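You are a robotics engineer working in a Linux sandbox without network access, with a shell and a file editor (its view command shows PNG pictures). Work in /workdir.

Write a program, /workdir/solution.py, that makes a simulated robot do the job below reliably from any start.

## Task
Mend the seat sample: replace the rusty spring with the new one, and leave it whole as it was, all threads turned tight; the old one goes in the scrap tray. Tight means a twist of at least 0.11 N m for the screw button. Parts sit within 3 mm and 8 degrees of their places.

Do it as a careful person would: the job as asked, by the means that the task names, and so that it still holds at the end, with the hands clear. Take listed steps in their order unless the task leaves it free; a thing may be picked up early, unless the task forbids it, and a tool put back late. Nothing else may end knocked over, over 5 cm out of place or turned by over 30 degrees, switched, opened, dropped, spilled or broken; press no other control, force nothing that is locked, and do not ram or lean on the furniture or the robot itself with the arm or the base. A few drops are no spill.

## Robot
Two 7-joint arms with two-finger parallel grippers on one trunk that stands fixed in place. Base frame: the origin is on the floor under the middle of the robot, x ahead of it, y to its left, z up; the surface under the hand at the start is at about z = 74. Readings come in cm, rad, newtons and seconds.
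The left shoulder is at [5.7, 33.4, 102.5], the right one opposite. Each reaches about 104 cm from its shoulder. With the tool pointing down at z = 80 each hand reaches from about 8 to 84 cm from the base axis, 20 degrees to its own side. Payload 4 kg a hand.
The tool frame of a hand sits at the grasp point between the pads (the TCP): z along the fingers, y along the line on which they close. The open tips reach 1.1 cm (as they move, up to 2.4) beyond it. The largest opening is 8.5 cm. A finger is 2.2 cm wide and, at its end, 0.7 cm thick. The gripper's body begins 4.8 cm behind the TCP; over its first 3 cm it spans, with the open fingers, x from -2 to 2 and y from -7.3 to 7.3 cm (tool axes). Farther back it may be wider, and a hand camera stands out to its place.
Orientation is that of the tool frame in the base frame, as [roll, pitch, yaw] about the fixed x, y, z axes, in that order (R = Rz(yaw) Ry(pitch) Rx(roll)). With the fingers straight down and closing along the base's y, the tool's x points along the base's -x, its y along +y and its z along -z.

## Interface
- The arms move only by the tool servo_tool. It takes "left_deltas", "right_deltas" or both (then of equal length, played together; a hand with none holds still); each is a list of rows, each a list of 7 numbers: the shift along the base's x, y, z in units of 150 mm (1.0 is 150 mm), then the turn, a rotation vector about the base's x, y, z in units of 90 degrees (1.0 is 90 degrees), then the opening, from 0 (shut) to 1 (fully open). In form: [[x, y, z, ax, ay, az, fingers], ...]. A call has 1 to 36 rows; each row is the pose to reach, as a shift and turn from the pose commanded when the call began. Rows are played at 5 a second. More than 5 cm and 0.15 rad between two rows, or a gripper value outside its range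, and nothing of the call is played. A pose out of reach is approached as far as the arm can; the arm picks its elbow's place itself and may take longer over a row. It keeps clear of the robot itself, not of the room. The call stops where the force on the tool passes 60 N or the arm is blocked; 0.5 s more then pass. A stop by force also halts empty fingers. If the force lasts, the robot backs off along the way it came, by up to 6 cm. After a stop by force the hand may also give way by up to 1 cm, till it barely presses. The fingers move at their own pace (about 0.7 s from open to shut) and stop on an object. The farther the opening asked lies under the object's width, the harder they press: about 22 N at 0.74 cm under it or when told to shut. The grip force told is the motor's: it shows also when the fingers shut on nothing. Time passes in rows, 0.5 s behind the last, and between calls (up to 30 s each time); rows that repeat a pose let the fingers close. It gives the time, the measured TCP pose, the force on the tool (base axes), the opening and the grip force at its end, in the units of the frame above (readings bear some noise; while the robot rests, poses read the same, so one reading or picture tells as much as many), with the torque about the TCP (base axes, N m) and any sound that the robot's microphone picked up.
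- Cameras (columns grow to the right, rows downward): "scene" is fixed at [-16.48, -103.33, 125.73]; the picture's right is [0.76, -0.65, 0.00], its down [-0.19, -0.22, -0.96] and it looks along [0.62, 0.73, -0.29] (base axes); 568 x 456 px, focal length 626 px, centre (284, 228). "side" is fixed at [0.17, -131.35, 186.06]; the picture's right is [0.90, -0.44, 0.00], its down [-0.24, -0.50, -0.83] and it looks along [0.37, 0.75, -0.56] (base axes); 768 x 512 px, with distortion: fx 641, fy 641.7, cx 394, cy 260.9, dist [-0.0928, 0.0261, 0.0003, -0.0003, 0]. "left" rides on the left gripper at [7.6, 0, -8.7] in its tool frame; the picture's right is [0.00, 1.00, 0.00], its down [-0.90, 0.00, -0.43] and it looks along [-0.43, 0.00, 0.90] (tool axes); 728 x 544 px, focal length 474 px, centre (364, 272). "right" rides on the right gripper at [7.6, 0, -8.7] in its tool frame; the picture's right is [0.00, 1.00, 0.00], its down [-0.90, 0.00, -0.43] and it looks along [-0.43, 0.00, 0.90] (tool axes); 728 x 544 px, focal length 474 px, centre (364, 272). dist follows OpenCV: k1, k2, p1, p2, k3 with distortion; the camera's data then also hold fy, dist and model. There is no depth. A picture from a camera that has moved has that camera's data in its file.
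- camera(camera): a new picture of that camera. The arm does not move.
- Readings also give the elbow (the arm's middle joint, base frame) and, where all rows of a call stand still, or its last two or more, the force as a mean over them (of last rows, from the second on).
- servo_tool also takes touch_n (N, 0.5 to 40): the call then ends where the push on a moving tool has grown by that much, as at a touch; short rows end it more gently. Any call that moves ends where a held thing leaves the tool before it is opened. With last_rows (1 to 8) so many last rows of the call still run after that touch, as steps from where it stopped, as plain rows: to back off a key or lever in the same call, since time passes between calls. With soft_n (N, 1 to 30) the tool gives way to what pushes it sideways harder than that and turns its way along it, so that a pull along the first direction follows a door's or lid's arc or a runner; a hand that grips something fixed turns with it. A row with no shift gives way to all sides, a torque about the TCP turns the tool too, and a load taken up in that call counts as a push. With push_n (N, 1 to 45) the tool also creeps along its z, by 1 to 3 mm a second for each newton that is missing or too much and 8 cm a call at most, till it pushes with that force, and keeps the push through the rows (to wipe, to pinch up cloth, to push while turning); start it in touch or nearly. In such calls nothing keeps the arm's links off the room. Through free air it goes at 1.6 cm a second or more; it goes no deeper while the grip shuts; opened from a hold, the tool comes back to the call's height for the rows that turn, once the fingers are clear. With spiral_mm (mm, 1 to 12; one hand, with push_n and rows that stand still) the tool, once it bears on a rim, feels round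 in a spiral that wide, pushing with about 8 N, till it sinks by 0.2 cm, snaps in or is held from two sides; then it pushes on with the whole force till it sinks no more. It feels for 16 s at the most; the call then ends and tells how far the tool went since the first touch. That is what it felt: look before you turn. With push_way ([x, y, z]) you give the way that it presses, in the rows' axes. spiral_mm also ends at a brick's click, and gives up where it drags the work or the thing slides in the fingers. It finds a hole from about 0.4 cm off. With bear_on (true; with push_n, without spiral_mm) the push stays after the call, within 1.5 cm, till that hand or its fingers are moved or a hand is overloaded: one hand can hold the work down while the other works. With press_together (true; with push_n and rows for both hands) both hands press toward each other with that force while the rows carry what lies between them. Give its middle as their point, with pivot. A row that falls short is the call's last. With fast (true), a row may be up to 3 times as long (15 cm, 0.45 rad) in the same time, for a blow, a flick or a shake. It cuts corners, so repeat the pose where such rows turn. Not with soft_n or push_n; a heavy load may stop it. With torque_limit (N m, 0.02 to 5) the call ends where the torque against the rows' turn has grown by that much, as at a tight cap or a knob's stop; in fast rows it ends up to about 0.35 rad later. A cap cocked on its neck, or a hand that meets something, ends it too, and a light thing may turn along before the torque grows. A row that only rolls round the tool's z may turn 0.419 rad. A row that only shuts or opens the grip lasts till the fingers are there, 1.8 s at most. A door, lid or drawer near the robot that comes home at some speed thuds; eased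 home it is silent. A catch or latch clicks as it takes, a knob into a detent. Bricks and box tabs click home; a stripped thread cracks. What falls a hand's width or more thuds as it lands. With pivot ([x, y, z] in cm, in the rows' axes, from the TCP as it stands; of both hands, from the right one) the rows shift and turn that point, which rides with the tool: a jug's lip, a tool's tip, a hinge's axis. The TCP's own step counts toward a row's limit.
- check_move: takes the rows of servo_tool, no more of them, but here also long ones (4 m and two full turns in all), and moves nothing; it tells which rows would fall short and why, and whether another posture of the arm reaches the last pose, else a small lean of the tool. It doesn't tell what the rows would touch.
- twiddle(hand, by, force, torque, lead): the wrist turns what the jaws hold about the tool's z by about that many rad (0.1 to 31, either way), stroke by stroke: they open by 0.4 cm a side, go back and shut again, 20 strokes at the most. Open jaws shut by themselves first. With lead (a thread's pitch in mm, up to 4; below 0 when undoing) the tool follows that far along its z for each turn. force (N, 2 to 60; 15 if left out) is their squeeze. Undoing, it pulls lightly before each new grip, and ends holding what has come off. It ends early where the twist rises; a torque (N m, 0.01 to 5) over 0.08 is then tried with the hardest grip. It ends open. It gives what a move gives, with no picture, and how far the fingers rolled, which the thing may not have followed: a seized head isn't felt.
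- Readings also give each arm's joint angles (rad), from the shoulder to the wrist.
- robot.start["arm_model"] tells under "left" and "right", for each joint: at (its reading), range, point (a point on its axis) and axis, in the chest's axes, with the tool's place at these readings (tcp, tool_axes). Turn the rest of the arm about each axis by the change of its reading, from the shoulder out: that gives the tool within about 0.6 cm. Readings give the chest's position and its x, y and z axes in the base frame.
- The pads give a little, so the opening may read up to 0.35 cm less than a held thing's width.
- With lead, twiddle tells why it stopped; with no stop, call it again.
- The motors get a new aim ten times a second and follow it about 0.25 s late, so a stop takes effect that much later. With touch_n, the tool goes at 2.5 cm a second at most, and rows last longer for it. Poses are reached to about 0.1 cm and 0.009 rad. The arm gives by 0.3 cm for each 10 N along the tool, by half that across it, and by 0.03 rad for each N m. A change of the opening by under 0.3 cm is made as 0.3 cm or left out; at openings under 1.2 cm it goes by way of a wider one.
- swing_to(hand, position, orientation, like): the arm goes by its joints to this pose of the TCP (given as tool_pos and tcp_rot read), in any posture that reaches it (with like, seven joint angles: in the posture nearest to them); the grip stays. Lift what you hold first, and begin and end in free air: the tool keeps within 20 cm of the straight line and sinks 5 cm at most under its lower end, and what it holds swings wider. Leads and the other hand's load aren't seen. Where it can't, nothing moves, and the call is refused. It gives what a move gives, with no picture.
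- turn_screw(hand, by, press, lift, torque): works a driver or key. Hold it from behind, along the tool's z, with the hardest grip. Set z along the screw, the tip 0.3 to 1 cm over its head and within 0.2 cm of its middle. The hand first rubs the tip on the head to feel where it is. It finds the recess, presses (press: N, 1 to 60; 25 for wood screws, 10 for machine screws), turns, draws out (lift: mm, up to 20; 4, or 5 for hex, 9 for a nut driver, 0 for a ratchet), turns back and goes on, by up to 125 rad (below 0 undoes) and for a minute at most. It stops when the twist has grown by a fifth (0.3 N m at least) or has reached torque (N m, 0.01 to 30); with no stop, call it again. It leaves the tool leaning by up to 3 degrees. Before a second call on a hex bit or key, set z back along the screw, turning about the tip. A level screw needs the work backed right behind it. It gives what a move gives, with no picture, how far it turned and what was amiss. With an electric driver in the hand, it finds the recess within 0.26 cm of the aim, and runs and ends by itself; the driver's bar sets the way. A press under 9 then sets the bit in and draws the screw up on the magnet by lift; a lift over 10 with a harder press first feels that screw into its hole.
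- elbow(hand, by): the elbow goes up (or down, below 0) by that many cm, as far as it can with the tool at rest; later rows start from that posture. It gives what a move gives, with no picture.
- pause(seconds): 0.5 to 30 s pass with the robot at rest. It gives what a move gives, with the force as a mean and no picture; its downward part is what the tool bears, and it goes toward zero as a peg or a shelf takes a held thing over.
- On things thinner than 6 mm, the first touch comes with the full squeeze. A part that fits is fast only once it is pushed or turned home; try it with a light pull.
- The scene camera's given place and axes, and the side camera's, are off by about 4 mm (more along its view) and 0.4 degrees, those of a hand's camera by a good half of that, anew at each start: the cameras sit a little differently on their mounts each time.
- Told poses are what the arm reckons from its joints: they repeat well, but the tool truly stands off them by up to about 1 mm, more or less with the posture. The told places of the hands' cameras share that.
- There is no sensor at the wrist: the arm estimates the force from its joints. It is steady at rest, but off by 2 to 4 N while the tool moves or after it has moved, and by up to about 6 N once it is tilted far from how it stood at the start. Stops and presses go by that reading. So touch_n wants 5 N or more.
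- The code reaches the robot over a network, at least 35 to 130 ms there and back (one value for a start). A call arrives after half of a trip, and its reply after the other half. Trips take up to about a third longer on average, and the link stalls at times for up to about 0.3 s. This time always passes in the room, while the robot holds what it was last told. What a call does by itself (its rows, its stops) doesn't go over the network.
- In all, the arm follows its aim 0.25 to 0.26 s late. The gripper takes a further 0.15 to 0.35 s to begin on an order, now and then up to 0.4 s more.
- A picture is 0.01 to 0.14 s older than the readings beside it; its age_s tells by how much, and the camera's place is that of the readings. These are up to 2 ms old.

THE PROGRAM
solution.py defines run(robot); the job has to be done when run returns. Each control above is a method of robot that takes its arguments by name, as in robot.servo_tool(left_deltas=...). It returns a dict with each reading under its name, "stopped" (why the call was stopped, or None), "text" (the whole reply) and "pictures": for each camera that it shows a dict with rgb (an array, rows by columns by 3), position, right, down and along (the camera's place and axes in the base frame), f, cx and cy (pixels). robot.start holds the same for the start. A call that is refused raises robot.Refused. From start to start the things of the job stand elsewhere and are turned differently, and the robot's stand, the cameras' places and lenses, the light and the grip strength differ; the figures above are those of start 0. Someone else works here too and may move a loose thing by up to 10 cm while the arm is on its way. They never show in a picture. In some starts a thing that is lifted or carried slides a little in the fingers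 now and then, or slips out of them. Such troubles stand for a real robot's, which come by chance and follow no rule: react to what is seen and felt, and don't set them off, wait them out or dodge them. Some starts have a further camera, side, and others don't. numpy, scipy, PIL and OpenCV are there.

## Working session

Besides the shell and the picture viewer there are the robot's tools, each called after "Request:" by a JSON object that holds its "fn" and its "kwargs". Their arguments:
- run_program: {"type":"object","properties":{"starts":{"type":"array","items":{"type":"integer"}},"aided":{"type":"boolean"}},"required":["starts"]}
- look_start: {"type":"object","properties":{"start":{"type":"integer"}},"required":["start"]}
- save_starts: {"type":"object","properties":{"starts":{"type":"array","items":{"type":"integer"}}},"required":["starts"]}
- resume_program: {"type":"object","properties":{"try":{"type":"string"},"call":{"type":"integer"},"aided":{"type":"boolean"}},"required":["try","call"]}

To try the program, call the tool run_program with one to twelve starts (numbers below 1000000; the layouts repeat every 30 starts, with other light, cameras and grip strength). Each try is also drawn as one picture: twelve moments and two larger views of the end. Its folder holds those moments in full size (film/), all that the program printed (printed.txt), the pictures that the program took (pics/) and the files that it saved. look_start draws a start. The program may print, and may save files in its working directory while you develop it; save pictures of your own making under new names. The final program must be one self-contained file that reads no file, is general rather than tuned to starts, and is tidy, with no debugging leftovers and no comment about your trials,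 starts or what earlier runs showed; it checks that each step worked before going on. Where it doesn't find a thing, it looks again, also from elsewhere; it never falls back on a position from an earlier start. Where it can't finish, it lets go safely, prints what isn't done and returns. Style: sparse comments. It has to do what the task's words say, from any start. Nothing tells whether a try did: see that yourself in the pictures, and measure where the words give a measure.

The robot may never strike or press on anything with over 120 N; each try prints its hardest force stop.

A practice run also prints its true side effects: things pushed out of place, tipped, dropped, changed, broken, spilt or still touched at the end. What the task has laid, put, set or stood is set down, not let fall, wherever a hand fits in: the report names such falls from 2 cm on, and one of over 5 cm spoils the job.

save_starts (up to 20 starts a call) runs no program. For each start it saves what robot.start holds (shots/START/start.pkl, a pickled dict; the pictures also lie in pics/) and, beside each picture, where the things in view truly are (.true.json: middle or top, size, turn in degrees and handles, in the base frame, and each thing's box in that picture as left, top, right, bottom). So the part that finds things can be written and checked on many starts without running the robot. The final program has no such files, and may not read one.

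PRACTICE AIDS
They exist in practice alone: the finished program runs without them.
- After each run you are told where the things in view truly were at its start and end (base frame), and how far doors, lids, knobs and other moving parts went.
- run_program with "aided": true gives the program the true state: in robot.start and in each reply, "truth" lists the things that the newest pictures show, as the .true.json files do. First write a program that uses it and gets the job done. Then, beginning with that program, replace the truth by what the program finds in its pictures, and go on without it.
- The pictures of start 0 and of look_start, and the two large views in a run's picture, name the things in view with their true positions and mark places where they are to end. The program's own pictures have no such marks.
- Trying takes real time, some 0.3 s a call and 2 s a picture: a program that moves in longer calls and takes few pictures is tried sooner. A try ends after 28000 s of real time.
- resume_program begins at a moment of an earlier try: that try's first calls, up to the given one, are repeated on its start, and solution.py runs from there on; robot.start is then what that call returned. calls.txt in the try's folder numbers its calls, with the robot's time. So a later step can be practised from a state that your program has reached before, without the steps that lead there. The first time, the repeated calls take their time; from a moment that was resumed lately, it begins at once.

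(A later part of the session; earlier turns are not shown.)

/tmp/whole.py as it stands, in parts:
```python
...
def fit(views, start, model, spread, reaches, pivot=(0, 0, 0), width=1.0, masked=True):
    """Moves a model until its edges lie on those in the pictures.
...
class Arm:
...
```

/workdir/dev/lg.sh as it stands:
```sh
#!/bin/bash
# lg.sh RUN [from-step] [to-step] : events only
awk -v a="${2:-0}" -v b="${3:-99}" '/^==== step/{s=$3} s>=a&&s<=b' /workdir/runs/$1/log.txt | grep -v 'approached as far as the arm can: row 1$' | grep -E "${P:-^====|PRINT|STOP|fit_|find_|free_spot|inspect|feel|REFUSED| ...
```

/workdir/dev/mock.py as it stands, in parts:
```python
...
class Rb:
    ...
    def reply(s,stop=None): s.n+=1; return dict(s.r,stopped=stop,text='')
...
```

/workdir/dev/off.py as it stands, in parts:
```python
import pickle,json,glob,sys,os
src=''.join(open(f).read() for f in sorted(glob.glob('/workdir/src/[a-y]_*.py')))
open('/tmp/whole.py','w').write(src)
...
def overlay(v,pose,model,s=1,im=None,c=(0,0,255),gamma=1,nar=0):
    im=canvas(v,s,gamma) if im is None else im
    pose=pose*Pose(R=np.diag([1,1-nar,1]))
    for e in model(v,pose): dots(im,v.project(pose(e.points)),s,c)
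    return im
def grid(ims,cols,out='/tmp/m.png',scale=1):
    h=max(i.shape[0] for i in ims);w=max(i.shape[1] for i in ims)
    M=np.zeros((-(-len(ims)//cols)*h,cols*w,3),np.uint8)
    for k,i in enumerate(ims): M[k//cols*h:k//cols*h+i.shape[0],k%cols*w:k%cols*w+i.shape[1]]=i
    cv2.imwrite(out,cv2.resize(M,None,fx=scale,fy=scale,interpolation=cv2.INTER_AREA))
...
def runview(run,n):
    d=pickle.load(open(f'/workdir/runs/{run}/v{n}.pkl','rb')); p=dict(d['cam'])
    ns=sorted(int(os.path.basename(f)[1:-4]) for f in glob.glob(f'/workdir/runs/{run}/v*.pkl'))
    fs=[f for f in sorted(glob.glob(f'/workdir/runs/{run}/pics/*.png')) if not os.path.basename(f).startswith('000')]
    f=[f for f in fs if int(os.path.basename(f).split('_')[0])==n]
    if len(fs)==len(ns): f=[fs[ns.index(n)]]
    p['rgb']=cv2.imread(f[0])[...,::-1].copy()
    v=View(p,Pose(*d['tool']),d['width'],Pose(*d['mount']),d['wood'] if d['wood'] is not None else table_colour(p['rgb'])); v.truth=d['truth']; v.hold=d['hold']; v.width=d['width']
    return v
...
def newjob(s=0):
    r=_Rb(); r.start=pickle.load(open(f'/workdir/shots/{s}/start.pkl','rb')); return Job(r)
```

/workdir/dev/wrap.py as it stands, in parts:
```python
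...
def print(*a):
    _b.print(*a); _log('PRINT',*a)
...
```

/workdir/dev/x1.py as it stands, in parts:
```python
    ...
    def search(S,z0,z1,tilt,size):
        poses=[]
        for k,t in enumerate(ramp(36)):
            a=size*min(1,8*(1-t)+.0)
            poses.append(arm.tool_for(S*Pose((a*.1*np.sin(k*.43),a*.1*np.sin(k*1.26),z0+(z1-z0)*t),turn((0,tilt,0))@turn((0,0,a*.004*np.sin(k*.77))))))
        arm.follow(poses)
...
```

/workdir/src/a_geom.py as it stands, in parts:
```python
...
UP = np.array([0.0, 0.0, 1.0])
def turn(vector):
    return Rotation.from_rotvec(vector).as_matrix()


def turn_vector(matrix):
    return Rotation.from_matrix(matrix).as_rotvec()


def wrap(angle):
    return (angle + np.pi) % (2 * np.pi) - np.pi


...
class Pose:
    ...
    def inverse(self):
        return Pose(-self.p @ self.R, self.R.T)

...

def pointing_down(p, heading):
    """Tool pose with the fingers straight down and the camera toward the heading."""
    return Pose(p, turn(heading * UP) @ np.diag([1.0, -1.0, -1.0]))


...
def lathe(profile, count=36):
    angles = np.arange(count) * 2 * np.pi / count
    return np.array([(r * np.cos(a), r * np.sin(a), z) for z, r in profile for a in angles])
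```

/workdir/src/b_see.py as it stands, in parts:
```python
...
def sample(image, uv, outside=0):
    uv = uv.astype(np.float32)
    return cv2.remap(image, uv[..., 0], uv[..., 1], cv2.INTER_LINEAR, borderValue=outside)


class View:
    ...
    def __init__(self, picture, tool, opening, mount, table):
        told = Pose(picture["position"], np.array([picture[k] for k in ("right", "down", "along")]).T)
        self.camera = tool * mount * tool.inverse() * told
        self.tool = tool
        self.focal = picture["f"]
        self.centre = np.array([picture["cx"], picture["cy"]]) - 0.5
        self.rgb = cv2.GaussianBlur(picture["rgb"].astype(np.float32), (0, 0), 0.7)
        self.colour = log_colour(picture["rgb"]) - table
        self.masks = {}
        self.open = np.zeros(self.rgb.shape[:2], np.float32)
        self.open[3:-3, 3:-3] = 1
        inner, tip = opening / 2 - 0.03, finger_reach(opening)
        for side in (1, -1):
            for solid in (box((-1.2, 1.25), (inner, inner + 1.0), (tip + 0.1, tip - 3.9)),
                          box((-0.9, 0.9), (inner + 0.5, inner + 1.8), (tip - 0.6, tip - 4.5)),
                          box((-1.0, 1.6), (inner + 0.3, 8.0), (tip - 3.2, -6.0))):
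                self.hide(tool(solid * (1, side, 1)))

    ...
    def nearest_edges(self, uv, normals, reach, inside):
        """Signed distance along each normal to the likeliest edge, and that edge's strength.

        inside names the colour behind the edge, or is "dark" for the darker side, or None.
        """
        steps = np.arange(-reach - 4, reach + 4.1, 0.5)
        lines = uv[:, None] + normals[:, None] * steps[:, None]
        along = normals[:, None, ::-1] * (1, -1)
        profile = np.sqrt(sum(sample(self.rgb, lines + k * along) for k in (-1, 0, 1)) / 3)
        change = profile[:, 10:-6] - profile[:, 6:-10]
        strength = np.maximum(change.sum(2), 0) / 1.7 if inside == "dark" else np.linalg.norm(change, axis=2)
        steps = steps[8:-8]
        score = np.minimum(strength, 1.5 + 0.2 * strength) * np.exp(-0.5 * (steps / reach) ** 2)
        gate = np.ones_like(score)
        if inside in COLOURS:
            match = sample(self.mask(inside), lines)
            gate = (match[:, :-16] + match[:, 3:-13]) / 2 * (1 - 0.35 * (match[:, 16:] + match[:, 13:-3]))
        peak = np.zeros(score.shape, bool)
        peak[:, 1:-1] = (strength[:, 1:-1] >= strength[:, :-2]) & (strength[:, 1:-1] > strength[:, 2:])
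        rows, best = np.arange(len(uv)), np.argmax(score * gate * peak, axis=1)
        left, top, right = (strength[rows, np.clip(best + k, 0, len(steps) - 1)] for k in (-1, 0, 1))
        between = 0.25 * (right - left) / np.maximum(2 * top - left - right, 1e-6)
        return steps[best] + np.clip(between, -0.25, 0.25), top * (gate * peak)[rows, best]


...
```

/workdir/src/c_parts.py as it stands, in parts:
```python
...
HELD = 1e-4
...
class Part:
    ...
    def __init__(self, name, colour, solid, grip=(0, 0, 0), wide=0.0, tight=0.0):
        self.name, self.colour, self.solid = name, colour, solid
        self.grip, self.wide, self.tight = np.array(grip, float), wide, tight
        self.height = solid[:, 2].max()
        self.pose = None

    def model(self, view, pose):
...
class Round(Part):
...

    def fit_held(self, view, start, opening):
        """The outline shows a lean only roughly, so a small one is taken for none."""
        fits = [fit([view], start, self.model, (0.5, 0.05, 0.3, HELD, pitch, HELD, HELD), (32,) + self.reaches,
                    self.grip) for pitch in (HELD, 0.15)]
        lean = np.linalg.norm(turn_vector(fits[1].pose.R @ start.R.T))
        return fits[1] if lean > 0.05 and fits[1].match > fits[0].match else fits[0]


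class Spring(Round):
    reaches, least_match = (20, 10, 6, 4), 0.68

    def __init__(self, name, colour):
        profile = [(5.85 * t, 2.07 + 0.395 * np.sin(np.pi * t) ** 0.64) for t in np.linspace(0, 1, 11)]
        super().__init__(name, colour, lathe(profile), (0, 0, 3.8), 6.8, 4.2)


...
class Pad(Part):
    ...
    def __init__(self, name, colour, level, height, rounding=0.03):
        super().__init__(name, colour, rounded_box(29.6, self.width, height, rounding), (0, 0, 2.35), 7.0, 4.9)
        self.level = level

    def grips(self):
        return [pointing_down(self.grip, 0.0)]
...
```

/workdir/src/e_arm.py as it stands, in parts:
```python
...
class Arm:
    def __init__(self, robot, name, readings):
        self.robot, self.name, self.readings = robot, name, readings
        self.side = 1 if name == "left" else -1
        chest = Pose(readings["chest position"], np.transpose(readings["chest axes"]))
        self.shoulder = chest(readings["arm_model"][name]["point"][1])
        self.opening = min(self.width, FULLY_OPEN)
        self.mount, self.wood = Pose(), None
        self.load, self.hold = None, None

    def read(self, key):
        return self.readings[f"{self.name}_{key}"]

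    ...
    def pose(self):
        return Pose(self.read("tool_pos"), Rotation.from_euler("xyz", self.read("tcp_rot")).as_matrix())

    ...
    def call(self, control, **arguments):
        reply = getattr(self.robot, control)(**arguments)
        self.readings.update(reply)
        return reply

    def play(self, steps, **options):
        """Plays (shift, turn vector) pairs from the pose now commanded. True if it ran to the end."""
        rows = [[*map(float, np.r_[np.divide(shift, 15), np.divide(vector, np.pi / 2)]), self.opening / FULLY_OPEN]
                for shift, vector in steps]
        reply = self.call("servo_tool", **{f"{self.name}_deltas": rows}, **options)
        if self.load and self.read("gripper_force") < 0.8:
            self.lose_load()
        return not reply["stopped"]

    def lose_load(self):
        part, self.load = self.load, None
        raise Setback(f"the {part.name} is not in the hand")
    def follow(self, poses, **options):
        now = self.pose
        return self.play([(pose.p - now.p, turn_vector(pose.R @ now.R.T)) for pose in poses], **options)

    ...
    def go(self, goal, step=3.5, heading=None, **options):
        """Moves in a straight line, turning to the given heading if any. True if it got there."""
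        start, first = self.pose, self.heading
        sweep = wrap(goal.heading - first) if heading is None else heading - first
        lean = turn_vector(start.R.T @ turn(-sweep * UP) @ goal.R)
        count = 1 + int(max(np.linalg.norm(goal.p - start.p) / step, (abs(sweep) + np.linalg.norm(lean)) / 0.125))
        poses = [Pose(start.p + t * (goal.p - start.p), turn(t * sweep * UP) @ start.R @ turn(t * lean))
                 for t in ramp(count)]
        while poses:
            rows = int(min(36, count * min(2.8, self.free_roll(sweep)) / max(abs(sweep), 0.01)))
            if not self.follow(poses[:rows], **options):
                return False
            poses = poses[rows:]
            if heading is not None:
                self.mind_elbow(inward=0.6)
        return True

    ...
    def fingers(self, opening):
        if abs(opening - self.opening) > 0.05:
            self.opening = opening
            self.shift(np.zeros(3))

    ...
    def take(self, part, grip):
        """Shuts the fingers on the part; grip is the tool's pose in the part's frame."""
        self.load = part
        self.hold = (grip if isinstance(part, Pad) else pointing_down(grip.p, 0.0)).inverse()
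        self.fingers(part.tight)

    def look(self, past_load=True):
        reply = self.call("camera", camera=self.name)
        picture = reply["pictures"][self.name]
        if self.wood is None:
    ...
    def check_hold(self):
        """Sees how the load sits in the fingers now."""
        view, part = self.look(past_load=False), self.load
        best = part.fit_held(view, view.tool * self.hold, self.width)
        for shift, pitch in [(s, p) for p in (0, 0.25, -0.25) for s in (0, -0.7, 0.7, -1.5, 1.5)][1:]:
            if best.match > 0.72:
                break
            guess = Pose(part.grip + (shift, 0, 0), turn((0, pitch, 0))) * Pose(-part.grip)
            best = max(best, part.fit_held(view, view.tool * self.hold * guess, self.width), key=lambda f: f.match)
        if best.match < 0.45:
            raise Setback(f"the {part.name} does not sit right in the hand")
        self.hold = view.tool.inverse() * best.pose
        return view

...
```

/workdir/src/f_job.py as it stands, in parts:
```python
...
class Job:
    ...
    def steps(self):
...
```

```bash
cd /workdir; grep -E "^#.* o=4.9|^     ~" runs/018_start0/log.txt | grep -v "approached as far" | sed -E 's/q7=[^ ]* el=[^ ]* //' | cut -c1-190 | sed -n 8,34p; echo; W=200 dev/lg.sh 015_start6 2 2 | tail -25
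```

```text
#203[391|29] l n=4 d=[-0.06  0.08 -0.47] a=[ 0. -0. -0.] o=4.9 {'touch_n': 6} -> [46.97  9.   76.31] h=1.57 F=[-0.3, -0.1, 2.2] Tz=0.17 w=5.48 gf=12.3 
#221[412|50] l n=1 d=[0. 0. 0.] a=[0. 0. 0.] o=4.9  -> [60.55  8.92 91.47] h=1.57 F=[0.2, -1.8, -0.5] Tz=0.02 w=5.88 gf=1.1 STOP
     ~ stopped in row 1 (left hand): the held thing left the tool; the commanded pose is now the measured one
#222[413|53] l n=1 d=[0. 0. 0.] a=[0. 0. 0.] o=4.9  -> [60.54  8.93 91.51] h=1.57 F=[-0.1, -1.4, 0.2] Tz=0.03 w=5.04 gf=1.6 
#224[416|60] l n=13 d=[-0.   -0.18  5.04] a=[0.   0.01 0.  ] o=4.9  -> [60.54  8.84 96.48] h=1.57 F=[0.2, 0.6, -0.2] Tz=0.12 w=5.0 gf=1.9 
#226[417|62] l n=1 d=[-0.05 -0.07 -0.46] a=[0.07 0.01 0.  ] o=4.9  -> [60.49  8.65 96.06] h=1.57 F=[-0.1, -1.4, -0.3] Tz=0.13 w=5.0 gf=1.7 
#227[425|79] l n=36 d=[-0.    0.12 -1.34] a=[ 0.   -0.01  0.  ] o=4.9  -> [60.45  8.86 94.73] h=1.57 F=[0.2, -0.3, 0.2] Tz=0.2 w=5.0 gf=2.0 
#229[433|103] l n=36 d=[ 0.02 -0.09 -0.63] a=[ 0. -0.  0.] o=4.9  -> [60.54  8.7  94.05] h=1.58 F=[0.5, -1.0, 0.6] Tz=-0.03 w=5.0 gf=2.1 
#231[435|108] l n=6 d=[-0.    0.05 -2.15] a=[ 0. -0. -0.] o=4.9  -> [60.49  8.79 91.93] h=1.58 F=[1.5, -0.7, 0.0] Tz=0.19 w=5.0 gf=1.2 
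#233[438|115] l n=12 d=[ 0.04 -0.04  4.7 ] a=[ 0. -0. -0.] o=4.9  -> [60.51  8.72 96.61] h=1.58 F=[1.1, -1.0, -2.0] Tz=0.13 w=5.0 gf=1.8 
#235[439|117] l n=1 d=[-0.03 -1.52 -0.52] a=[ 0. -0.  0.] o=4.9  -> [60.51  7.2  96.05] h=1.58 F=[0.5, 0.1, 0.4] Tz=0.17 w=5.0 gf=1.5 
#236[447|137] l n=36 d=[-0.03 -0.   -1.26] a=[-0.  0. -0.] o=4.9  -> [60.45  7.25 94.92] h=1.58 F=[-0.5, -0.2, 2.1] Tz=0.14 w=5.04 gf=2.0 
#238[455|162] l n=36 d=[ 0.02 -0.06 -1.62] a=[ 0. -0. -0.] o=4.9  -> [60.52  7.12 93.26] h=1.57 F=[-0.2, -0.5, 2.1] Tz=0.11 w=5.04 gf=1.3 
#240[463|187] l n=36 d=[-0.07  1.55 -1.49] a=[-0.01  0.    0.  ] o=4.9  -> [60.53  8.66 92.14] h=1.57 F=[0.9, -0.7, 6.4] Tz=0.15 w=5.04 gf=3.1 
#242[471|209] l n=36 d=[-0.14 -0.07 -1.07] a=[-0.08  0.01 -0.03] o=4.9  -> [60.33  8.71 90.97] h=1.56 F=[1.1, -0.6, 4.7] Tz=0.62 w=5.71 gf=12.3 
#244[479|235] l n=36 d=[-0.02 -0.06 -0.41] a=[ 0.01 -0.01  0.  ] o=4.9  -> [60.4   8.72 90.77] h=1.56 F=[1.4, 0.8, 7.2] Tz=0.4 w=5.71 gf=12.4 
#246[487|262] l n=36 d=[-0.09 -0.09 -0.21] a=[-0.01 -0.   -0.  ] o=4.9  -> [60.4   8.7  90.76] h=1.56 F=[0.5, 1.8, 10.3] Tz=0.35 w=5.71 gf=12.0 

     fit_held left button hold=[-0.65 -0.    2.56] rot=[ 0.   11.01  0.  ] world=[71.67 42.68 76.08] h=149.77 tilt=11.12 m=0.23 s=0.69
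     fit_held left button hold=[1.3  0.   2.55] rot=[-0.   14.32  0.  ] world=[69.99 43.66 76.09] h=149.75 tilt=14.44 m=0.03 s=0.74
     fit_held left button hold=[-0.74 -0.01  2.64] rot=[ 0.   14.32 -0.  ] world=[71.75 42.63 76.  ] h=149.75 tilt=14.44 m=0.27 s=0.71
     fit_held left button hold=[1.97 0.   2.53] rot=[-0.   14.32 -0.  ] world=[69.4  44.   76.11] h=149.75 tilt=14.44 m=0.01 s=0.86
PRINT Trying to take off the left button: the left button does not sit right in the hand
     free_spot left button [71.   43.   73.96] h=150.00 tilt=0.00 rel=[ 5.49 24.6   0.  ]
     T screw button (71.5, 42.8, 77.3) -79.0 34 75.4
     fit_held left button hold=[-0.9  -0.04  2.65] rot=[ 0. -0. -0.] world=[71.74 42.48 76.03] h=149.83 tilt=0.45 m=0.29 s=0.72
     fit_held left button hold=[-0.91  0.01  2.47] rot=[-0. -0. -0.] world=[71.77 42.52 76.2 ] h=149.83 tilt=0.45 m=0.19 s=0.70
     fit_held left button hold=[0.84 0.   2.7 ] rot=[-0.  0.  0.] world=[70.26 43.39 75.97] h=149.83 tilt=0.45 m=0.06 s=0.71
     fit_held left button hold=[-1.35 -0.01  2.77] rot=[0. 0. 0.] world=[72.14 42.28 75.91] h=149.83 tilt=0.45 m=0.21 s=0.76
     fit_held left button hold=[ 1.31 -0.    2.58] rot=[ 0. -0.  0.] world=[69.84 43.63 76.08] h=149.83 tilt=0.45 m=0.07 s=0.77
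     fit_held left button hold=[-1.03 -0.    2.51] rot=[  0.   -17.67   0.  ] world=[71.87 42.45 76.17] h=149.76 tilt=18.07 m=0.17 s=0.73
     fit_held left button hold=[-1.08  0.02  2.58] rot=[ -0.   -14.32  -0.  ] world=[71.92 42.44 76.1 ] h=149.78 tilt=14.73 m=0.18 s=0.74
     fit_held left button hold=[-0.34  0.01  2.38] rot=[ -0.   -14.32  -0.  ] world=[71.28 42.8  76.29] h=149.78 tilt=14.73 m=0.06 s=0.68
     fit_held left button hold=[-1.51  0.02  2.99] rot=[-0.   -8.77 -0.  ] world=[72.3  42.22 75.69] h=149.80 tilt=9.17 m=0.26 s=0.77
     fit_held left button hold=[ 0.95 -0.01  2.61] rot=[  0.   -14.32   0.  ] world=[70.15 43.44 76.05] h=149.78 tilt=14.73 m=0.11 s=0.74
     fit_held left button hold=[ 0.92 -0.    2.65] rot=[ 0.   14.32  0.  ] world=[70.19 43.43 76.02] h=149.88 tilt=13.92 m=0.10 s=0.69
     fit_held left button hold=[-0.88 -0.01  2.63] rot=[ 0.    5.62 -0.  ] world=[71.74 42.51 76.05] h=149.85 tilt=5.23 m=0.21 s=0.70
     fit_held left button hold=[ 1.31 -0.    2.54] rot=[ 0.   14.32 -0.  ] world=[69.85 43.62 76.12] h=149.88 tilt=13.92 m=0.07 s=0.74
     fit_held left button hold=[-0.8  -0.    2.65] rot=[-0.   14.32 -0.  ] world=[71.67 42.57 76.03] h=149.88 tilt=13.92 m=0.25 s=0.72
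     fit_held left button hold=[1.94 0.   2.53] rot=[-0.   14.32 -0.  ] world=[69.3  43.95 76.13] h=149.88 tilt=13.92 m=0.01 s=0.86
PRINT Withdrawing: the left button does not sit right in the hand
PRINT Not done: take off the left button; take off the cover pad; take off the soft foam pad; take off the firm foam pad; take off the felt pad; scrap the rusty spring; fit the new spring; put back th
END 209 412.6 520.927149772644
```

```bash
cd /workdir; grep -E "^====|^END" runs/015_start20/log.txt | cut -c1-80; cat runs/015_start20/printed.txt | tail -5; ls runs/015_start20 | grep -v '^v' | head -40; awk '/^==== step/{s=$3} /^#[0-9]+\[/{split($1,a,"[\\[|\\]]"); t[s]=a[2]; r[s]=a[3]} END{for(k=0;k<15;k++) printf "%d:%d/%d ",k,t[k],r[k]}' runs/015_start20/log.txt
```

```text
==== step 0 look the job over at call 0
==== step 1 take off the right button at call 14
==== step 2 take off the left button at call 103
==== step 3 take off the cover pad at call 179
==== step 4 take off the soft foam pad at call 201
==== step 5 take off the firm foam pad at call 223
==== step 6 take off the felt pad at call 245
==== step 7 scrap the rusty spring at call 267
==== step 8 fit the new spring at call 297
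==== step 9 put back the felt pad at call 320
==== step 10 put back the firm foam pad at call 353
==== step 11 put back the soft foam pad at call 395
==== step 12 put back the cover pad at call 480
==== step 13 screw on the left button at call 507
==== step 14 screw on the right button at call 581
END 658 1263.7 1795.5245983600616
Trying to put back the soft foam pad: the soft foam pad does not go onto the rods
calls.txt
film
film.png
log.txt
pics
printed.txt
solution.py
state0.pkl
state1.pkl
state10.pkl
state11.pkl
state12.pkl
state13.pkl
state14.pkl
state2.pkl
state3.pkl
state4.pkl
state5.pkl
state6.pkl
state7.pkl
state8.pkl
state9.pkl
0:26/19 1:220/308 2:385/568 3:411/591 4:436/617 5:462/644 6:489/677 7:524/714 8:558/750 9:611/825 10:682/937 11:828/1159 12:865/1201 13:1050/1511 14:1264/1796 
```

```bash
cd /workdir; awk '/^==== step/{s=$3} s==2' runs/015_start6/log.txt | grep -v "approached as far" | grep -v fit_held | sed -E 's/q7=[^ ]* el=[^ ]* //' | cut -c1-200 | grep -n "" | sed -n '78,112p'
```

```text
78:#179[372|469] l n=14 d=[0. 0. 0.] a=[0.  0.  5.6] o=2.2  -> [65.23 31.33 95.86] h=2.77 F=[0.7, 2.7, 0.9] Tz=0.04 w=3.08 gf=20.0 
79:#180[373|471] l n=1 d=[0.  0.  0.3] a=[0. 0. 0.] o=2.2  -> [65.22 31.32 96.02] h=2.77 F=[1.9, 1.9, -0.2] Tz=0.02 w=3.08 gf=19.2 
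80:#181[373|473] l n=1 d=[-0.  -0.  -0.3] a=[0. 0. 0.] o=2.2  -> [65.28 31.19 96.05] h=2.77 F=[2.4, -1.5, 3.0] Tz=0.04 w=3.08 gf=19.2 
81:     tug True
82:#182[374|474] l n=1 d=[0. 0. 0.] a=[0. 0. 0.] o=4.6  -> [65.27 31.19 95.81] h=2.77 F=[1.9, -1.6, 1.5] Tz=0.18 w=4.6 gf=0.0 
83:#183[380|477] l n=14 d=[0. 0. 0.] a=[-0.   -0.   -5.55] o=4.6  -> [65.29 31.17 95.89] h=-2.78 F=[1.2, -0.8, 0.0] Tz=0.01 w=4.6 gf=0.1 
84:#184[383|479] l elbow {'by': 30} -> [65.27 31.24 95.81] h=-2.78 F=[2.0, -0.8, 1.4] Tz=-0.07 w=4.6 gf=0.0 
85:#185[383|479] l n=1 d=[0. 0. 0.] a=[-0.   -0.   -0.05] o=4.6  -> [65.3  31.25 95.85] h=-2.82 F=[1.7, -1.3, 1.3] Tz=0.06 w=4.6 gf=0.0 
86:#186[384|480] l elbow {'by': 30} -> [65.32 31.29 95.83] h=-2.82 F=[1.2, -1.2, 0.5] Tz=0.14 w=4.6 gf=0.1 
87:#187[385|480] l n=1 d=[-0.01 -0.03 -0.01] a=[ 0. -0.  0.] o=4.6  -> [65.26 31.19 95.83] h=-2.82 F=[1.6, -1.3, 0.3] Tz=0.17 w=4.6 gf=0.0 
88:#188[386|482] l n=1 d=[0. 0. 0.] a=[0. 0. 0.] o=2.2  -> [65.26 31.2  95.84] h=-2.82 F=[2.1, -0.6, 0.3] Tz=0.15 w=3.12 gf=16.0 
89:#189[392|491] l n=14 d=[0. 0. 0.] a=[0.  0.  5.6] o=2.2  -> [65.29 31.23 95.85] h=2.77 F=[1.8, -2.3, 2.0] Tz=-0.01 w=3.12 gf=15.9 
90:#190[393|493] l n=1 d=[0.  0.  0.3] a=[0. 0. 0.] o=2.2  -> [65.24 31.21 96.1 ] h=2.77 F=[1.4, -1.2, 0.2] Tz=0.04 w=3.12 gf=16.1 
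91:#191[393|494] l n=1 d=[-0.  -0.  -0.3] a=[0. 0. 0.] o=2.2  -> [65.26 31.25 95.87] h=2.77 F=[1.6, -0.8, 1.8] Tz=0.09 w=3.12 gf=15.8 
92:     tug False
93:#192[395|495] l n=5 d=[0. 0. 2.] a=[0. 0. 0.] o=2.2 {'touch_n': 12.0} -> [65.23 31.23 97.81] h=2.77 F=[2.0, -2.4, -1.8] Tz=0.23 w=3.12 gf=15.9 
94:     free_spot left button [71.   43.   73.96] h=150.00 tilt=0.00 rel=[ 5.49 24.6   0.  ]
95:#193[396|496] l n=1 d=[0.   0.   1.65] a=[0. 0. 0.] o=2.2  -> [65.23 31.21 99.53] h=2.77 F=[2.1, -0.6, -1.4] Tz=0.07 w=3.12 gf=16.6 
96:#194[397|498] l n=4 d=[ 5.77 11.79 -0.07] a=[ 0.   -0.   -0.15] o=2.2  -> [70.98 42.96 99.34] h=2.62 F=[1.3, -1.4, 1.2] Tz=-0.06 w=3.12 gf=16.5 
97:#195[399|499] l elbow {'by': 30} -> [70.92 43.01 99.26] h=2.62 F=[2.1, -3.3, -0.5] Tz=0.11 w=3.12 gf=16.0 
98:#196[401|500] l n=6 d=[  0.08  -0.01 -20.65] a=[-0.   -0.01 -0.01] o=2.2  -> [71.14 43.   78.82] h=2.62 F=[2.4, -2.0, 0.6] Tz=-0.01 w=3.12 gf=16.3 
99:#197 pic left
100:     T screw button (71.7, 42.8, 77.4) -79.0 34 75.5
101:PRINT Trying to take off the left button: the left button does not sit right in the hand
102:     free_spot left button [71.   43.   73.96] h=150.00 tilt=0.00 rel=[ 5.49 24.6   0.  ]
103:#198[402|503] l n=1 d=[-0.14  0.   -0.21] a=[0.   0.01 0.  ] o=2.2  -> [70.98 42.93 78.53] h=2.62 F=[1.6, -1.1, 0.5] Tz=-0.03 w=3.12 gf=16.4 
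104:#199 pic left
105:     T screw button (71.5, 42.8, 77.2) -79.0 34 75.2
106:PRINT Trying to take off the left button: the left button does not sit right in the hand
107:     free_spot left button [71.   43.   73.96] h=150.00 tilt=0.00 rel=[ 5.49 24.6   0.  ]
108:#200[403|505] l n=1 d=[0.02 0.07 0.08] a=[-0.    0.01  0.  ] o=2.2  -> [70.94 43.13 78.62] h=2.62 F=[1.8, -1.6, 0.2] Tz=0.01 w=3.12 gf=16.2 
109:#201 pic left
110:     T screw button (71.5, 43.0, 77.3) -78.0 34 75.3
111:PRINT Trying to take off the left button: the left button does not sit right in the hand
112:     free_spot left button [71.   43.   73.96] h=150.00 tilt=0.00 rel=[ 5.49 24.6   0.  ]
```

```bash
cd /workdir; head -c 600 runs/015_start20/calls.txt; cat > /tmp/an.py <<'E'
import re,numpy as np,glob
np.set_printoptions(precision=3,suppress=True,linewidth=200)
R=[]
for f in glob.glob('/workdir/runs/01[5-8]*/log.txt'):
    prev={};seq=[]
    for l in open(f):
        m=re.match(r'#(\d+)\[.*?\] ([lr]) (.*?)-> \[(.*?)\] h=(\S+).*F=\[(.*?)\].* gf=(\S+)( STOP)?',l)
        if not m: continue
        h=m[2];p=np.array(m[4].split(),float);d=re.search(r'n=(\d+) d=\[(.*?)\] a=\[(.*?)\]',m[3])
        if d and h in prev and 'STOP' not in l:
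            dd=np.array(d[2].split(),float);a=np.array(d[3].split(),float)
            seq.append((int(m[1]),*(p-prev[h]-dd),np.linalg.norm(dd),abs(a).max(),float(m[7]),int(d[1]),*dd))
        else: seq.append((int(m[1]),)+(np.nan,)*10)
        prev[h]=p
    R.append(np.array(seq))
R=np.concatenate(R)
ok=(R[:,5]<.1)&(abs(R[:,1:4]).max(1)<.35)
for lo,hi in((0,.001),(.001,.3),(.3,1),(1,3),(3,10),(10,99)):
    s=ok&(R[:,4]>=lo)&(R[:,4]<hi); print(lo,hi,s.sum(),'std',R[s,1:4].std(0),'slope z',np.mean(R[s,3]*np.sign(R[s,10])))
s=ok&(R[:,4]<6)&(R[:,4]>.001)
for lag in(1,2,3):
    t=s[lag:]&s[:-lag]; print(lag,t.sum(),[np.corrcoef(R[lag:][t,k],R[:-lag][t,k])[0,1].round(2) for k in(1,2,3)])
E
python3 /tmp/an.py
```

```text
1 0.1 s camera
2 0.5 s camera
3 0.7 s camera
4 1.0 s camera
5 3.6 s servo_tool
6 8.8 s servo_tool
7 12.6 s servo_tool
8 12.7 s camera
9 15.2 s servo_tool
10 16.8 s servo_tool
11 18.8 s servo_tool
12 23.3 s servo_tool
13 24.3 s servo_tool
14 25.9 s servo_tool
15 27.8 s servo_tool
16 30.3 s servo_tool
17 35.1 s servo_tool
18 35.2 s camera
19 36.6 s servo_tool
20 41.0 s servo_tool
21 41.9 s servo_tool
22 43.7 s servo_tool
23 44.6 s servo_tool
24 46.5 s servo_tool
25 50.5 s servo_tool
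26 52.4 s elbow
27 54.2 s servo_tool
28 56.8 s elbow
29 58.0 s servo_tool
30 59.8 s elbow
31 60.7 s servo_tool
32 0 0.001 231 std [0.041 0.079 0.059] slope z 0.0
0.001 0.3 119 std [0.042 0.044 0.05 ] slope z -0.003949579831932482
0.3 1 184 std [0.028 0.039 0.233] slope z -0.19163043478260833
1 3 192 std [0.042 0.046 0.08 ] slope z -0.01250000000000062
3 10 146 std [0.045 0.05  0.068] slope z -0.0099315068493151
10 99 152 std [0.053 0.049 0.063] slope z 0.0021052631578952277
1 276 [np.float64(-0.29), np.float64(-0.46), np.float64(-0.79)]
2 201 [np.float64(-0.13), np.float64(0.17), np.float64(-0.07)]
3 250 [np.float64(-0.03), np.float64(-0.12), np.float64(0.08)]
```

```bash
cd /workdir; grep -E "fit_held|^#.* pic" runs/018_start0/log.txt | cut -c1-150 | sed -n 1,200p | grep -A1 pic | grep fit_held | cut -c14-150
cp -r src /tmp/src_ctx4
```

```text
 cover pad hold=[0.   0.05 2.25] rot=[-0.01  0.1   0.19] world=[60.55  8.64 90.86] h=90.11 tilt=0.10 m=0.94 s=0.29
 cover pad hold=[0.   0.02 2.31] rot=[-0.01  0.01  0.14] world=[60.62  8.68 94.16] h=90.16 tilt=0.14 m=0.99 s=0.29
 cover pad hold=[0.02 0.07 2.3 ] rot=[-0.02  0.4   0.02] world=[47.03  9.06 76.03] h=90.28 tilt=0.41 m=1.00 s=0.30
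 soft foam pad hold=[ 0.   -0.    2.37] rot=[ 0.    0.06 -0.09] world=[60.55  8.93 89.14] h=90.10 tilt=0.34 m=0.98 s=0.29
 soft foam pad hold=[-0.15  0.01  2.33] rot=[-0.01 -3.72 -0.11] world=[60.57  8.68 94.15] h=90.10 tilt=3.85 m=0.88 s=0.28
 soft foam pad hold=[-0.17  0.03  2.37] rot=[-0.01 -4.07 -0.03] world=[60.48  8.86 92.36] h=90.16 tilt=0.10 m=0.93 s=0.28
 soft foam pad hold=[-0.17 -0.01  2.42] rot=[-0.01 -4.01  0.04] world=[60.53  8.7  91.62] h=90.27 tilt=0.09 m=0.95 s=0.28
 soft foam pad hold=[-0.18  0.    2.45] rot=[-0.01 -4.12  0.13] world=[60.49  8.78 89.47] h=90.17 tilt=0.14 m=0.98 s=0.29
 soft foam pad hold=[-0.18  0.02  2.41] rot=[-0.02 -4.18  0.14] world=[60.53  8.71 94.2 ] h=90.16 tilt=0.19 m=0.64 s=0.28
 soft foam pad hold=[1.38 0.03 1.67] rot=[-0.01 -4.01 -0.06] world=[60.47  8.74 93.35] h=90.37 tilt=0.08 m=0.83 s=0.24
 soft foam pad hold=[1.47 0.15 0.48] rot=[-0.03 -3.75 -0.16] world=[60.68  8.62 92.89] h=89.93 tilt=0.29 m=0.49 s=0.18
 soft foam pad hold=[ 0.07  0.12 -0.61] rot=[-0.03 -3.01 -0.04] world=[60.65  8.7  92.75] h=90.26 tilt=0.45 m=0.48 s=0.15
 soft foam pad hold=[ 0.03  0.19 -1.17] rot=[-0.16  0.59 -0.8 ] world=[60.53  8.76 92.14] h=90.01 tilt=0.76 m=0.88 s=0.13
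 soft foam pad hold=[ 0.04  0.19 -1.16] rot=[-0.16  0.95 -0.93] world=[60.59  8.77 91.93] h=90.25 tilt=0.36 m=0.84 s=0.12
 soft foam pad hold=[ 0.01  0.15 -1.26] rot=[-0.15  0.19 -0.47] world=[60.55  8.73 92.02] h=89.79 tilt=0.75 m=0.71 s=0.12
```

```bash
cd /workdir; python3 - <<'E'
import re
def sub(f,a,b):
    s=open(f).read(); assert s.count(a)==1,(f,a[:50],s.count(a)); open(f,'w').write(s.replace(a,b))
A,C,E,F='src/a_geom.py','src/c_parts.py','src/e_arm.py','src/f_job.py'
sub(A,'''def pointing_down(''','''def pitched(pivot, angle):
    return Pose(pivot, turn((0, angle, 0))) * Pose(np.negative(pivot))


def pointing_down(''')
sub(C,'''    def fit_held(self, view, start, opening):
        """The outline shows''','''    def slips(self):
        return [pitched(self.grip, sign * angle) + (sign * shift, 0, 0) for sign in (1, -1)
                for angle, shift in [(0, 0.7), (0.3, 0), (0.6, 0), (0.3, 0.7), (0.3, -0.7), (0, 1.5), (0.9, 0)]]

    def fit_held(self, view, start, opening):
        """The outline shows''')
sub(C,'''        self.level = level

    def grips''','''        self.level, self.pinch = level, (height / 2 + 0.1) * UP

    def grips''')
sub(C,'''    def fit_held(self, view, start, opening):
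        spread = (HELD, 0.1, 0.5, 0.005, 0.1, 0.02, 0.002)
        return fit([view], start, self.model, spread, (32,) + self.reaches, self.grip,
''','''    def slips(self):
        return [pitched(self.pinch, sign * angle) + sign * rise * UP for sign in (1, -1)
                for angle, rise in [(0, 0.5), (0.08, 0), (0.2, 0), (0, 1.0), (0.35, 0)]]

    def fit_held(self, view, start, opening):
        spread = (HELD, 0.1, 0.5, 0.005, 0.1, 0.02, 0.002)
        return fit([view], start, self.model, spread, (32,) + self.reaches, self.pinch,
''')
sub(E,'''        self.load, self.hold = None, None

''','''        self.load, self.hold = None, None
        self.aim = self.pose

''')
sub(E,'''        self.readings.update(reply)
        return reply

    def play(self, steps, **options):
        """Plays (shift, turn vector) pairs from the pose now commanded. True if it ran to the end."""''','''        self.readings.update(reply)
        if control == "twiddle":
            self.aim = self.pose
        return reply

    def track_aim(self, shift, vector, stopped):
        """Keeps the commanded pose, which is steadier than the measured one but must not drift from it."""
        aim, now = Pose(self.aim.p + shift, turn(vector) @ self.aim.R), self.pose
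        offset, lean = now.p - aim.p, turn_vector(now.R @ aim.R.T)
        share = 1.0 if stopped or np.linalg.norm(offset) > 0.25 or np.linalg.norm(lean) > 0.02 else 0.3
        self.aim = Pose(aim.p + share * offset, turn(share * lean) @ aim.R)

    def play(self, steps, **options):
        """Plays (shift, turn vector) pairs from the pose now commanded. True if it ran to the end."""''')
sub(E,'''        if self.load and self.read("gripper_force") < 0.8:
''','''        self.track_aim(*steps[-1], reply["stopped"])
        if self.load and self.read("gripper_force") < 0.3 and self.width < self.opening + 0.04:
''')
sub(E,'''        now = self.pose
        return self.play([(pose.p - now.p, turn_vector(pose.R @ now.R.T)) for pose in poses], **options)''','''        return self.play([(pose.p - self.aim.p, turn_vector(pose.R @ self.aim.R.T)) for pose in poses], **options)''')
sub(E,'''        start, first = self.pose, self.heading
''','''        start, first = self.aim, self.heading + wrap(self.aim.heading - self.heading)
''')
sub(E,'''        self.fingers(part.tight)

''','''        self.fingers(part.tight)
        if self.width > part.solid[:, 1].max() * 2 + 0.2:
            self.shift(np.zeros(3))

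''')
sub(E,'''        best = part.fit_held(view, view.tool * self.hold, self.width)
        for shift, pitch in [(s, p) for p in (0, 0.25, -0.25) for s in (0, -0.7, 0.7, -1.5, 1.5)][1:]:
            if best.match > 0.72:
                break
            guess = Pose(part.grip + (shift, 0, 0), turn((0, pitch, 0))) * Pose(-part.grip)
            best = max(best, part.fit_held(view, view.tool * self.hold * guess, self.width), key=lambda f: f.match)
''','''        best = part.fit_held(view, view.tool * self.hold, self.width)
        for slip in part.slips():
            if best.match > 0.72:
                break
            best = max(best, part.fit_held(view, view.tool * self.hold * slip, self.width), key=lambda f: f.match)
''')
E
cat > /tmp/t.py <<'E'
exec(open('dev/off.py').read())
job=newjob(0); pad=job.pads[2]; ims=[]
for n in (223,225,228,232,234,237):
    v=runview('018_start0',n); hold=Pose(*v.hold[1:])
    f=pad.fit_held(v,v.tool*hold,v.width); H=v.tool.inverse()*f.pose
    print(n,H.p,np.degrees(turn_vector(H.R@np.diag([1,-1,-1]))),f.match,v.width)
    if n in(225,234): 
        ims.append(overlay(v,f.pose,pad.model,nar=1-(v.width-.05)/pad.width))
v=runview('015_start6',197); b=job.buttons[1]; hold=Pose(*v.hold[1:])
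fs=[b.fit_held(v,v.tool*hold*s,v.width) for s in [Pose()]+b.slips()]
print([round(f.match,2) for f in fs]); f=max(fs,key=lambda f:f.match); H=v.tool.inverse()*f.pose; print(H.p,np.degrees(H.tilt))
ims.append(overlay(v,f.pose,b.model))
grid(ims,3,scale=.7)
E
python3 /tmp/t.py
```

```text
Traceback (most recent call last):
  File "/tmp/t.py", line 4, in <module>
    v=runview('018_start0',n); hold=Pose(*v.hold[1:])
  File "<string>", line 56, in runview
IndexError: list index out of range
```

View /tmp/m.png

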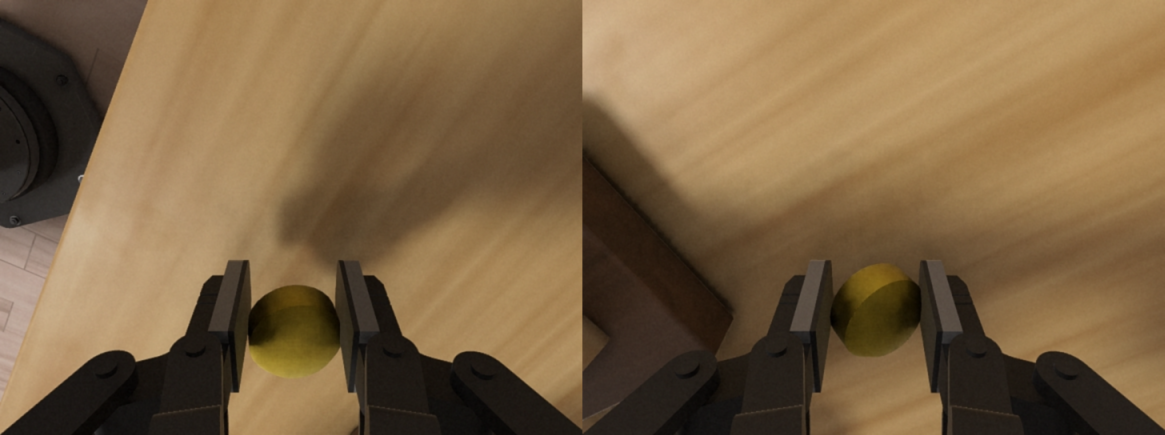

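```bash
cd /workdir; ls runs/018_start0/pics | head -8; ls runs/018_start0/pics/*.png | wc -l; ls runs/018_start0/v*.pkl | wc -l;  ls runs/018_start0/v*.pkl | head -3
```

```text
220_left.json
220_left.png
224_left.json
224_left.png
229_left.json
229_left.png
233_left.json
233_left.png
23
22
runs/018_start0/v186.pkl
runs/018_start0/v191.pkl
runs/018_start0/v195.pkl
```

```bash
cd /workdir; ls runs/018_start0/pics/*.png | xargs -n1 basename | tr '\n' ' '; ls runs/018_start0/v*.pkl | xargs -n1 basename| tr '\n' ' '; ls runs/015_start6/pics/*.png | xargs -n1 basename | tr '\n' ' '; ls runs/015_start6/v*.pkl | xargs -n1 basename| tr '\n' ' '
```

```text
220_left.png 224_left.png 229_left.png 233_left.png 235_left.png 240_left.png 247_left.png 250_left.png 252_left.png 254_left.png 259_left.png 263_left.png 265_left.png 268_left.png 271_left.png 273_left.png 275_left.png 278_left.png 280_left.png 283_left.png 285_left.png 287_left.png 289_left.png v186.pkl v191.pkl v195.pkl v197.pkl v201.pkl v208.pkl v211.pkl v213.pkl v215.pkl v219.pkl v223.pkl v225.pkl v228.pkl v230.pkl v232.pkl v234.pkl v237.pkl v239.pkl v241.pkl v243.pkl v245.pkl v247.pkl 000_left.png 000_right.png 000_scene.png 000_side.png 002_left.png 003_left.png 004_right.png 005_right.png 012_left.png 024_left.png 130_left.png 137_left.png 140_left.png 235_left.png 237_left.png 239_left.png 241_left.png 243_left.png 245_left.png v10.pkl v104.pkl v110.pkl v113.pkl v19.pkl v197.pkl v199.pkl v2.pkl v201.pkl v203.pkl v205.pkl v207.pkl v3.pkl v4.pkl v5.pkl 
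```

```bash
cd /workdir; python3 - <<'E'
s=open('dev/off.py').read()
s=s.replace("""    f=[f for f in fs if int(os.path.basename(f).split('_')[0])==n]
    if len(fs)==len(ns): f=[fs[ns.index(n)]]
""","""    fs.sort(key=lambda f:int(os.path.basename(f).split('_')[0])); f=[fs[-len(ns):][ns.index(n)]]
""")
open('dev/off.py','w').write(s)
E
python3 /tmp/t.py
```

```text
223 [ 0.001 -0.005  2.37 ] [-0.     0.058 -0.09 ] 0.97727275 5.04
225 [-0.057  0.014  2.341] [-0.002 -3.721 -0.109] 0.8880352 5.0
228 [-0.16   0.033  2.367] [-0.008 -4.067 -0.031] 0.9223202 5.0
232 [-0.174  0.004  2.45 ] [-0.01  -4.124  0.132] 0.97688353 5.0
234 [-0.175  0.021  2.407] [-0.012 -4.182  0.142] 0.64977354 5.0
237 [1.374 0.032 1.673] [-0.007 -4.014 -0.063] 0.8377216 5.04
[np.float32(0.31), np.float32(0.12), np.float32(0.33), np.float32(0.33), np.float32(0.25), np.float32(0.32), np.float32(0.07), np.float32(0.03), np.float32(0.26), np.float32(0.07), np.float32(0.11), np.float32(0.24), np.float32(0.04), np.float32(0.27), np.float32(0.05)]
[-1.034 -0.004  2.55 ] 17.188735193516155
```

View /tmp/m.png

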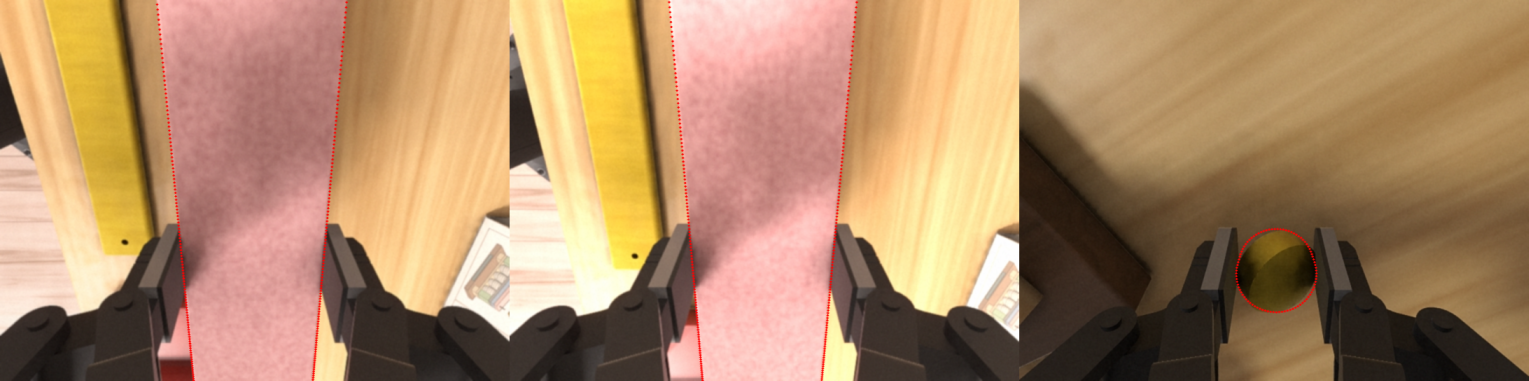

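```bash
cd /workdir; cat > dev/ed.py <<'E'
def sub(f,a,b):
    f='/workdir/src/'+f; s=open(f).read(); assert s.count(a)==1,(f,a[:60],s.count(a)); open(f,'w').write(s.replace(a,b))
def between(f,a,b,new):
    f='/workdir/src/'+f; s=open(f).read(); assert s.count(a)==1,(f,a[:60],s.count(a)); i=s.index(a); j=s.index(b,i+1) if b else len(s); open(f,'w').write(s[:i]+new+s[j:])
A,B,C,D,E,F='a_geom.py','b_see.py','c_parts.py','d_map.py','e_arm.py','f_job.py'
E
python3 - <<'E'
exec(open('/workdir/dev/ed.py').read())
sub(B,'''        self.masks = {}
''','''        self.masks = {}
        self.glare = (self.rgb.max(2) > 244).astype(np.float32)
''')
sub(B,'''            gate = (match[:, :-16] + match[:, 3:-13]) / 2 * (1''','''            maybe = np.maximum(match, 0.5 * sample(self.glare, lines))
            gate = (maybe[:, :-16] + maybe[:, 3:-13]) / 2 * (1''')
between(C,'''    def slips(self):
        return [pitched(self.grip''','''

class Spring''','''    def slips(self):
        leans = [(0, 0.3, 0), (0, -0.3, 0)] + list(lathe([(0, 0.55)], 8))
        return ([Pose((shift, 0, 0)) for shift in (0.7, -0.7, 1.5, -1.5)]
                + [leaning(self.pinch, lean) + (shift, 0, 0) for shift in (0, 0.8, -0.8) for lean in leans])

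    def fit_held(self, view, start, opening):
        """The outline shows a lean only roughly, so a small one is taken for none."""
        fits = [fit([view], start, self.model, (0.5, 0.05, 0.3, lean / 2, lean, HELD, HELD), (32,) + self.reaches,
                    self.pinch) for lean in (HELD, 0.15)]
        lean = np.linalg.norm(turn_vector(fits[1].pose.R @ start.R.T))
        return fits[1] if lean > 0.05 and fits[1].match > fits[0].match else fits[0]
''')
sub(A,'''def pitched(pivot, angle):
    return Pose(pivot, turn((0, angle, 0))) *''','''def leaning(pivot, vector):
    return Pose(pivot, turn(vector)) *''')
sub(C,'''pitched(self.pinch, sign * angle) +''','''leaning(self.pinch, (0, sign * angle, 0)) +''')
sub(C,'''self.level, self.pinch = level, (height / 2 + 0.1) * UP''','''self.level = level''')
sub(C,'''        self.pose = None
''','''        self.pinch = self.height / 2 * UP
        self.pose = None
''')
E
sed -i 's/print(\[round(f.match,2) for f in fs\])/print(np.array([f.match for f in fs]))/' /tmp/t.py; time python3 /tmp/t.py; python3 -c "
import cv2; im=cv2.imread('/tmp/m.png'); cv2.imwrite('/tmp/m.png',cv2.resize(im[200:340,1200:1360],None,fx=3,fy=3))"
```

```text
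223 [ 0.001 -0.005  2.37 ] [-0.     0.058 -0.09 ] 0.97727275 5.04
225 [-0.05   0.014  2.341] [-0.002 -3.728 -0.108] 0.8889336 5.0
228 [-0.159  0.033  2.367] [-0.008 -4.053 -0.034] 0.97531885 5.0
232 [-0.174  0.004  2.45 ] [-0.01  -4.121  0.132] 0.9885057 5.0
234 [-0.174  0.022  2.411] [-0.012 -4.133  0.126] 0.819807 5.0
237 [1.373 0.032 1.673] [-0.007 -4.003 -0.066] 0.91281116 5.04
[0.251 0.093 0.292 0.072 0.267 0.299 0.017 0.14  0.449 0.345 0.303 0.18  0.081 0.075 0.083 0.117 0.094 0.076 0.107 0.11  0.087 0.077 0.057 0.093 0.078 0.324 0.269 0.73  0.379 0.321 0.307 0.305 0.159
 0.197 0.286]
[-0.687 -0.237  2.203] 31.613383410275198
real	0m2.023s
user	0m2.145s
sys	0m0.080s
```

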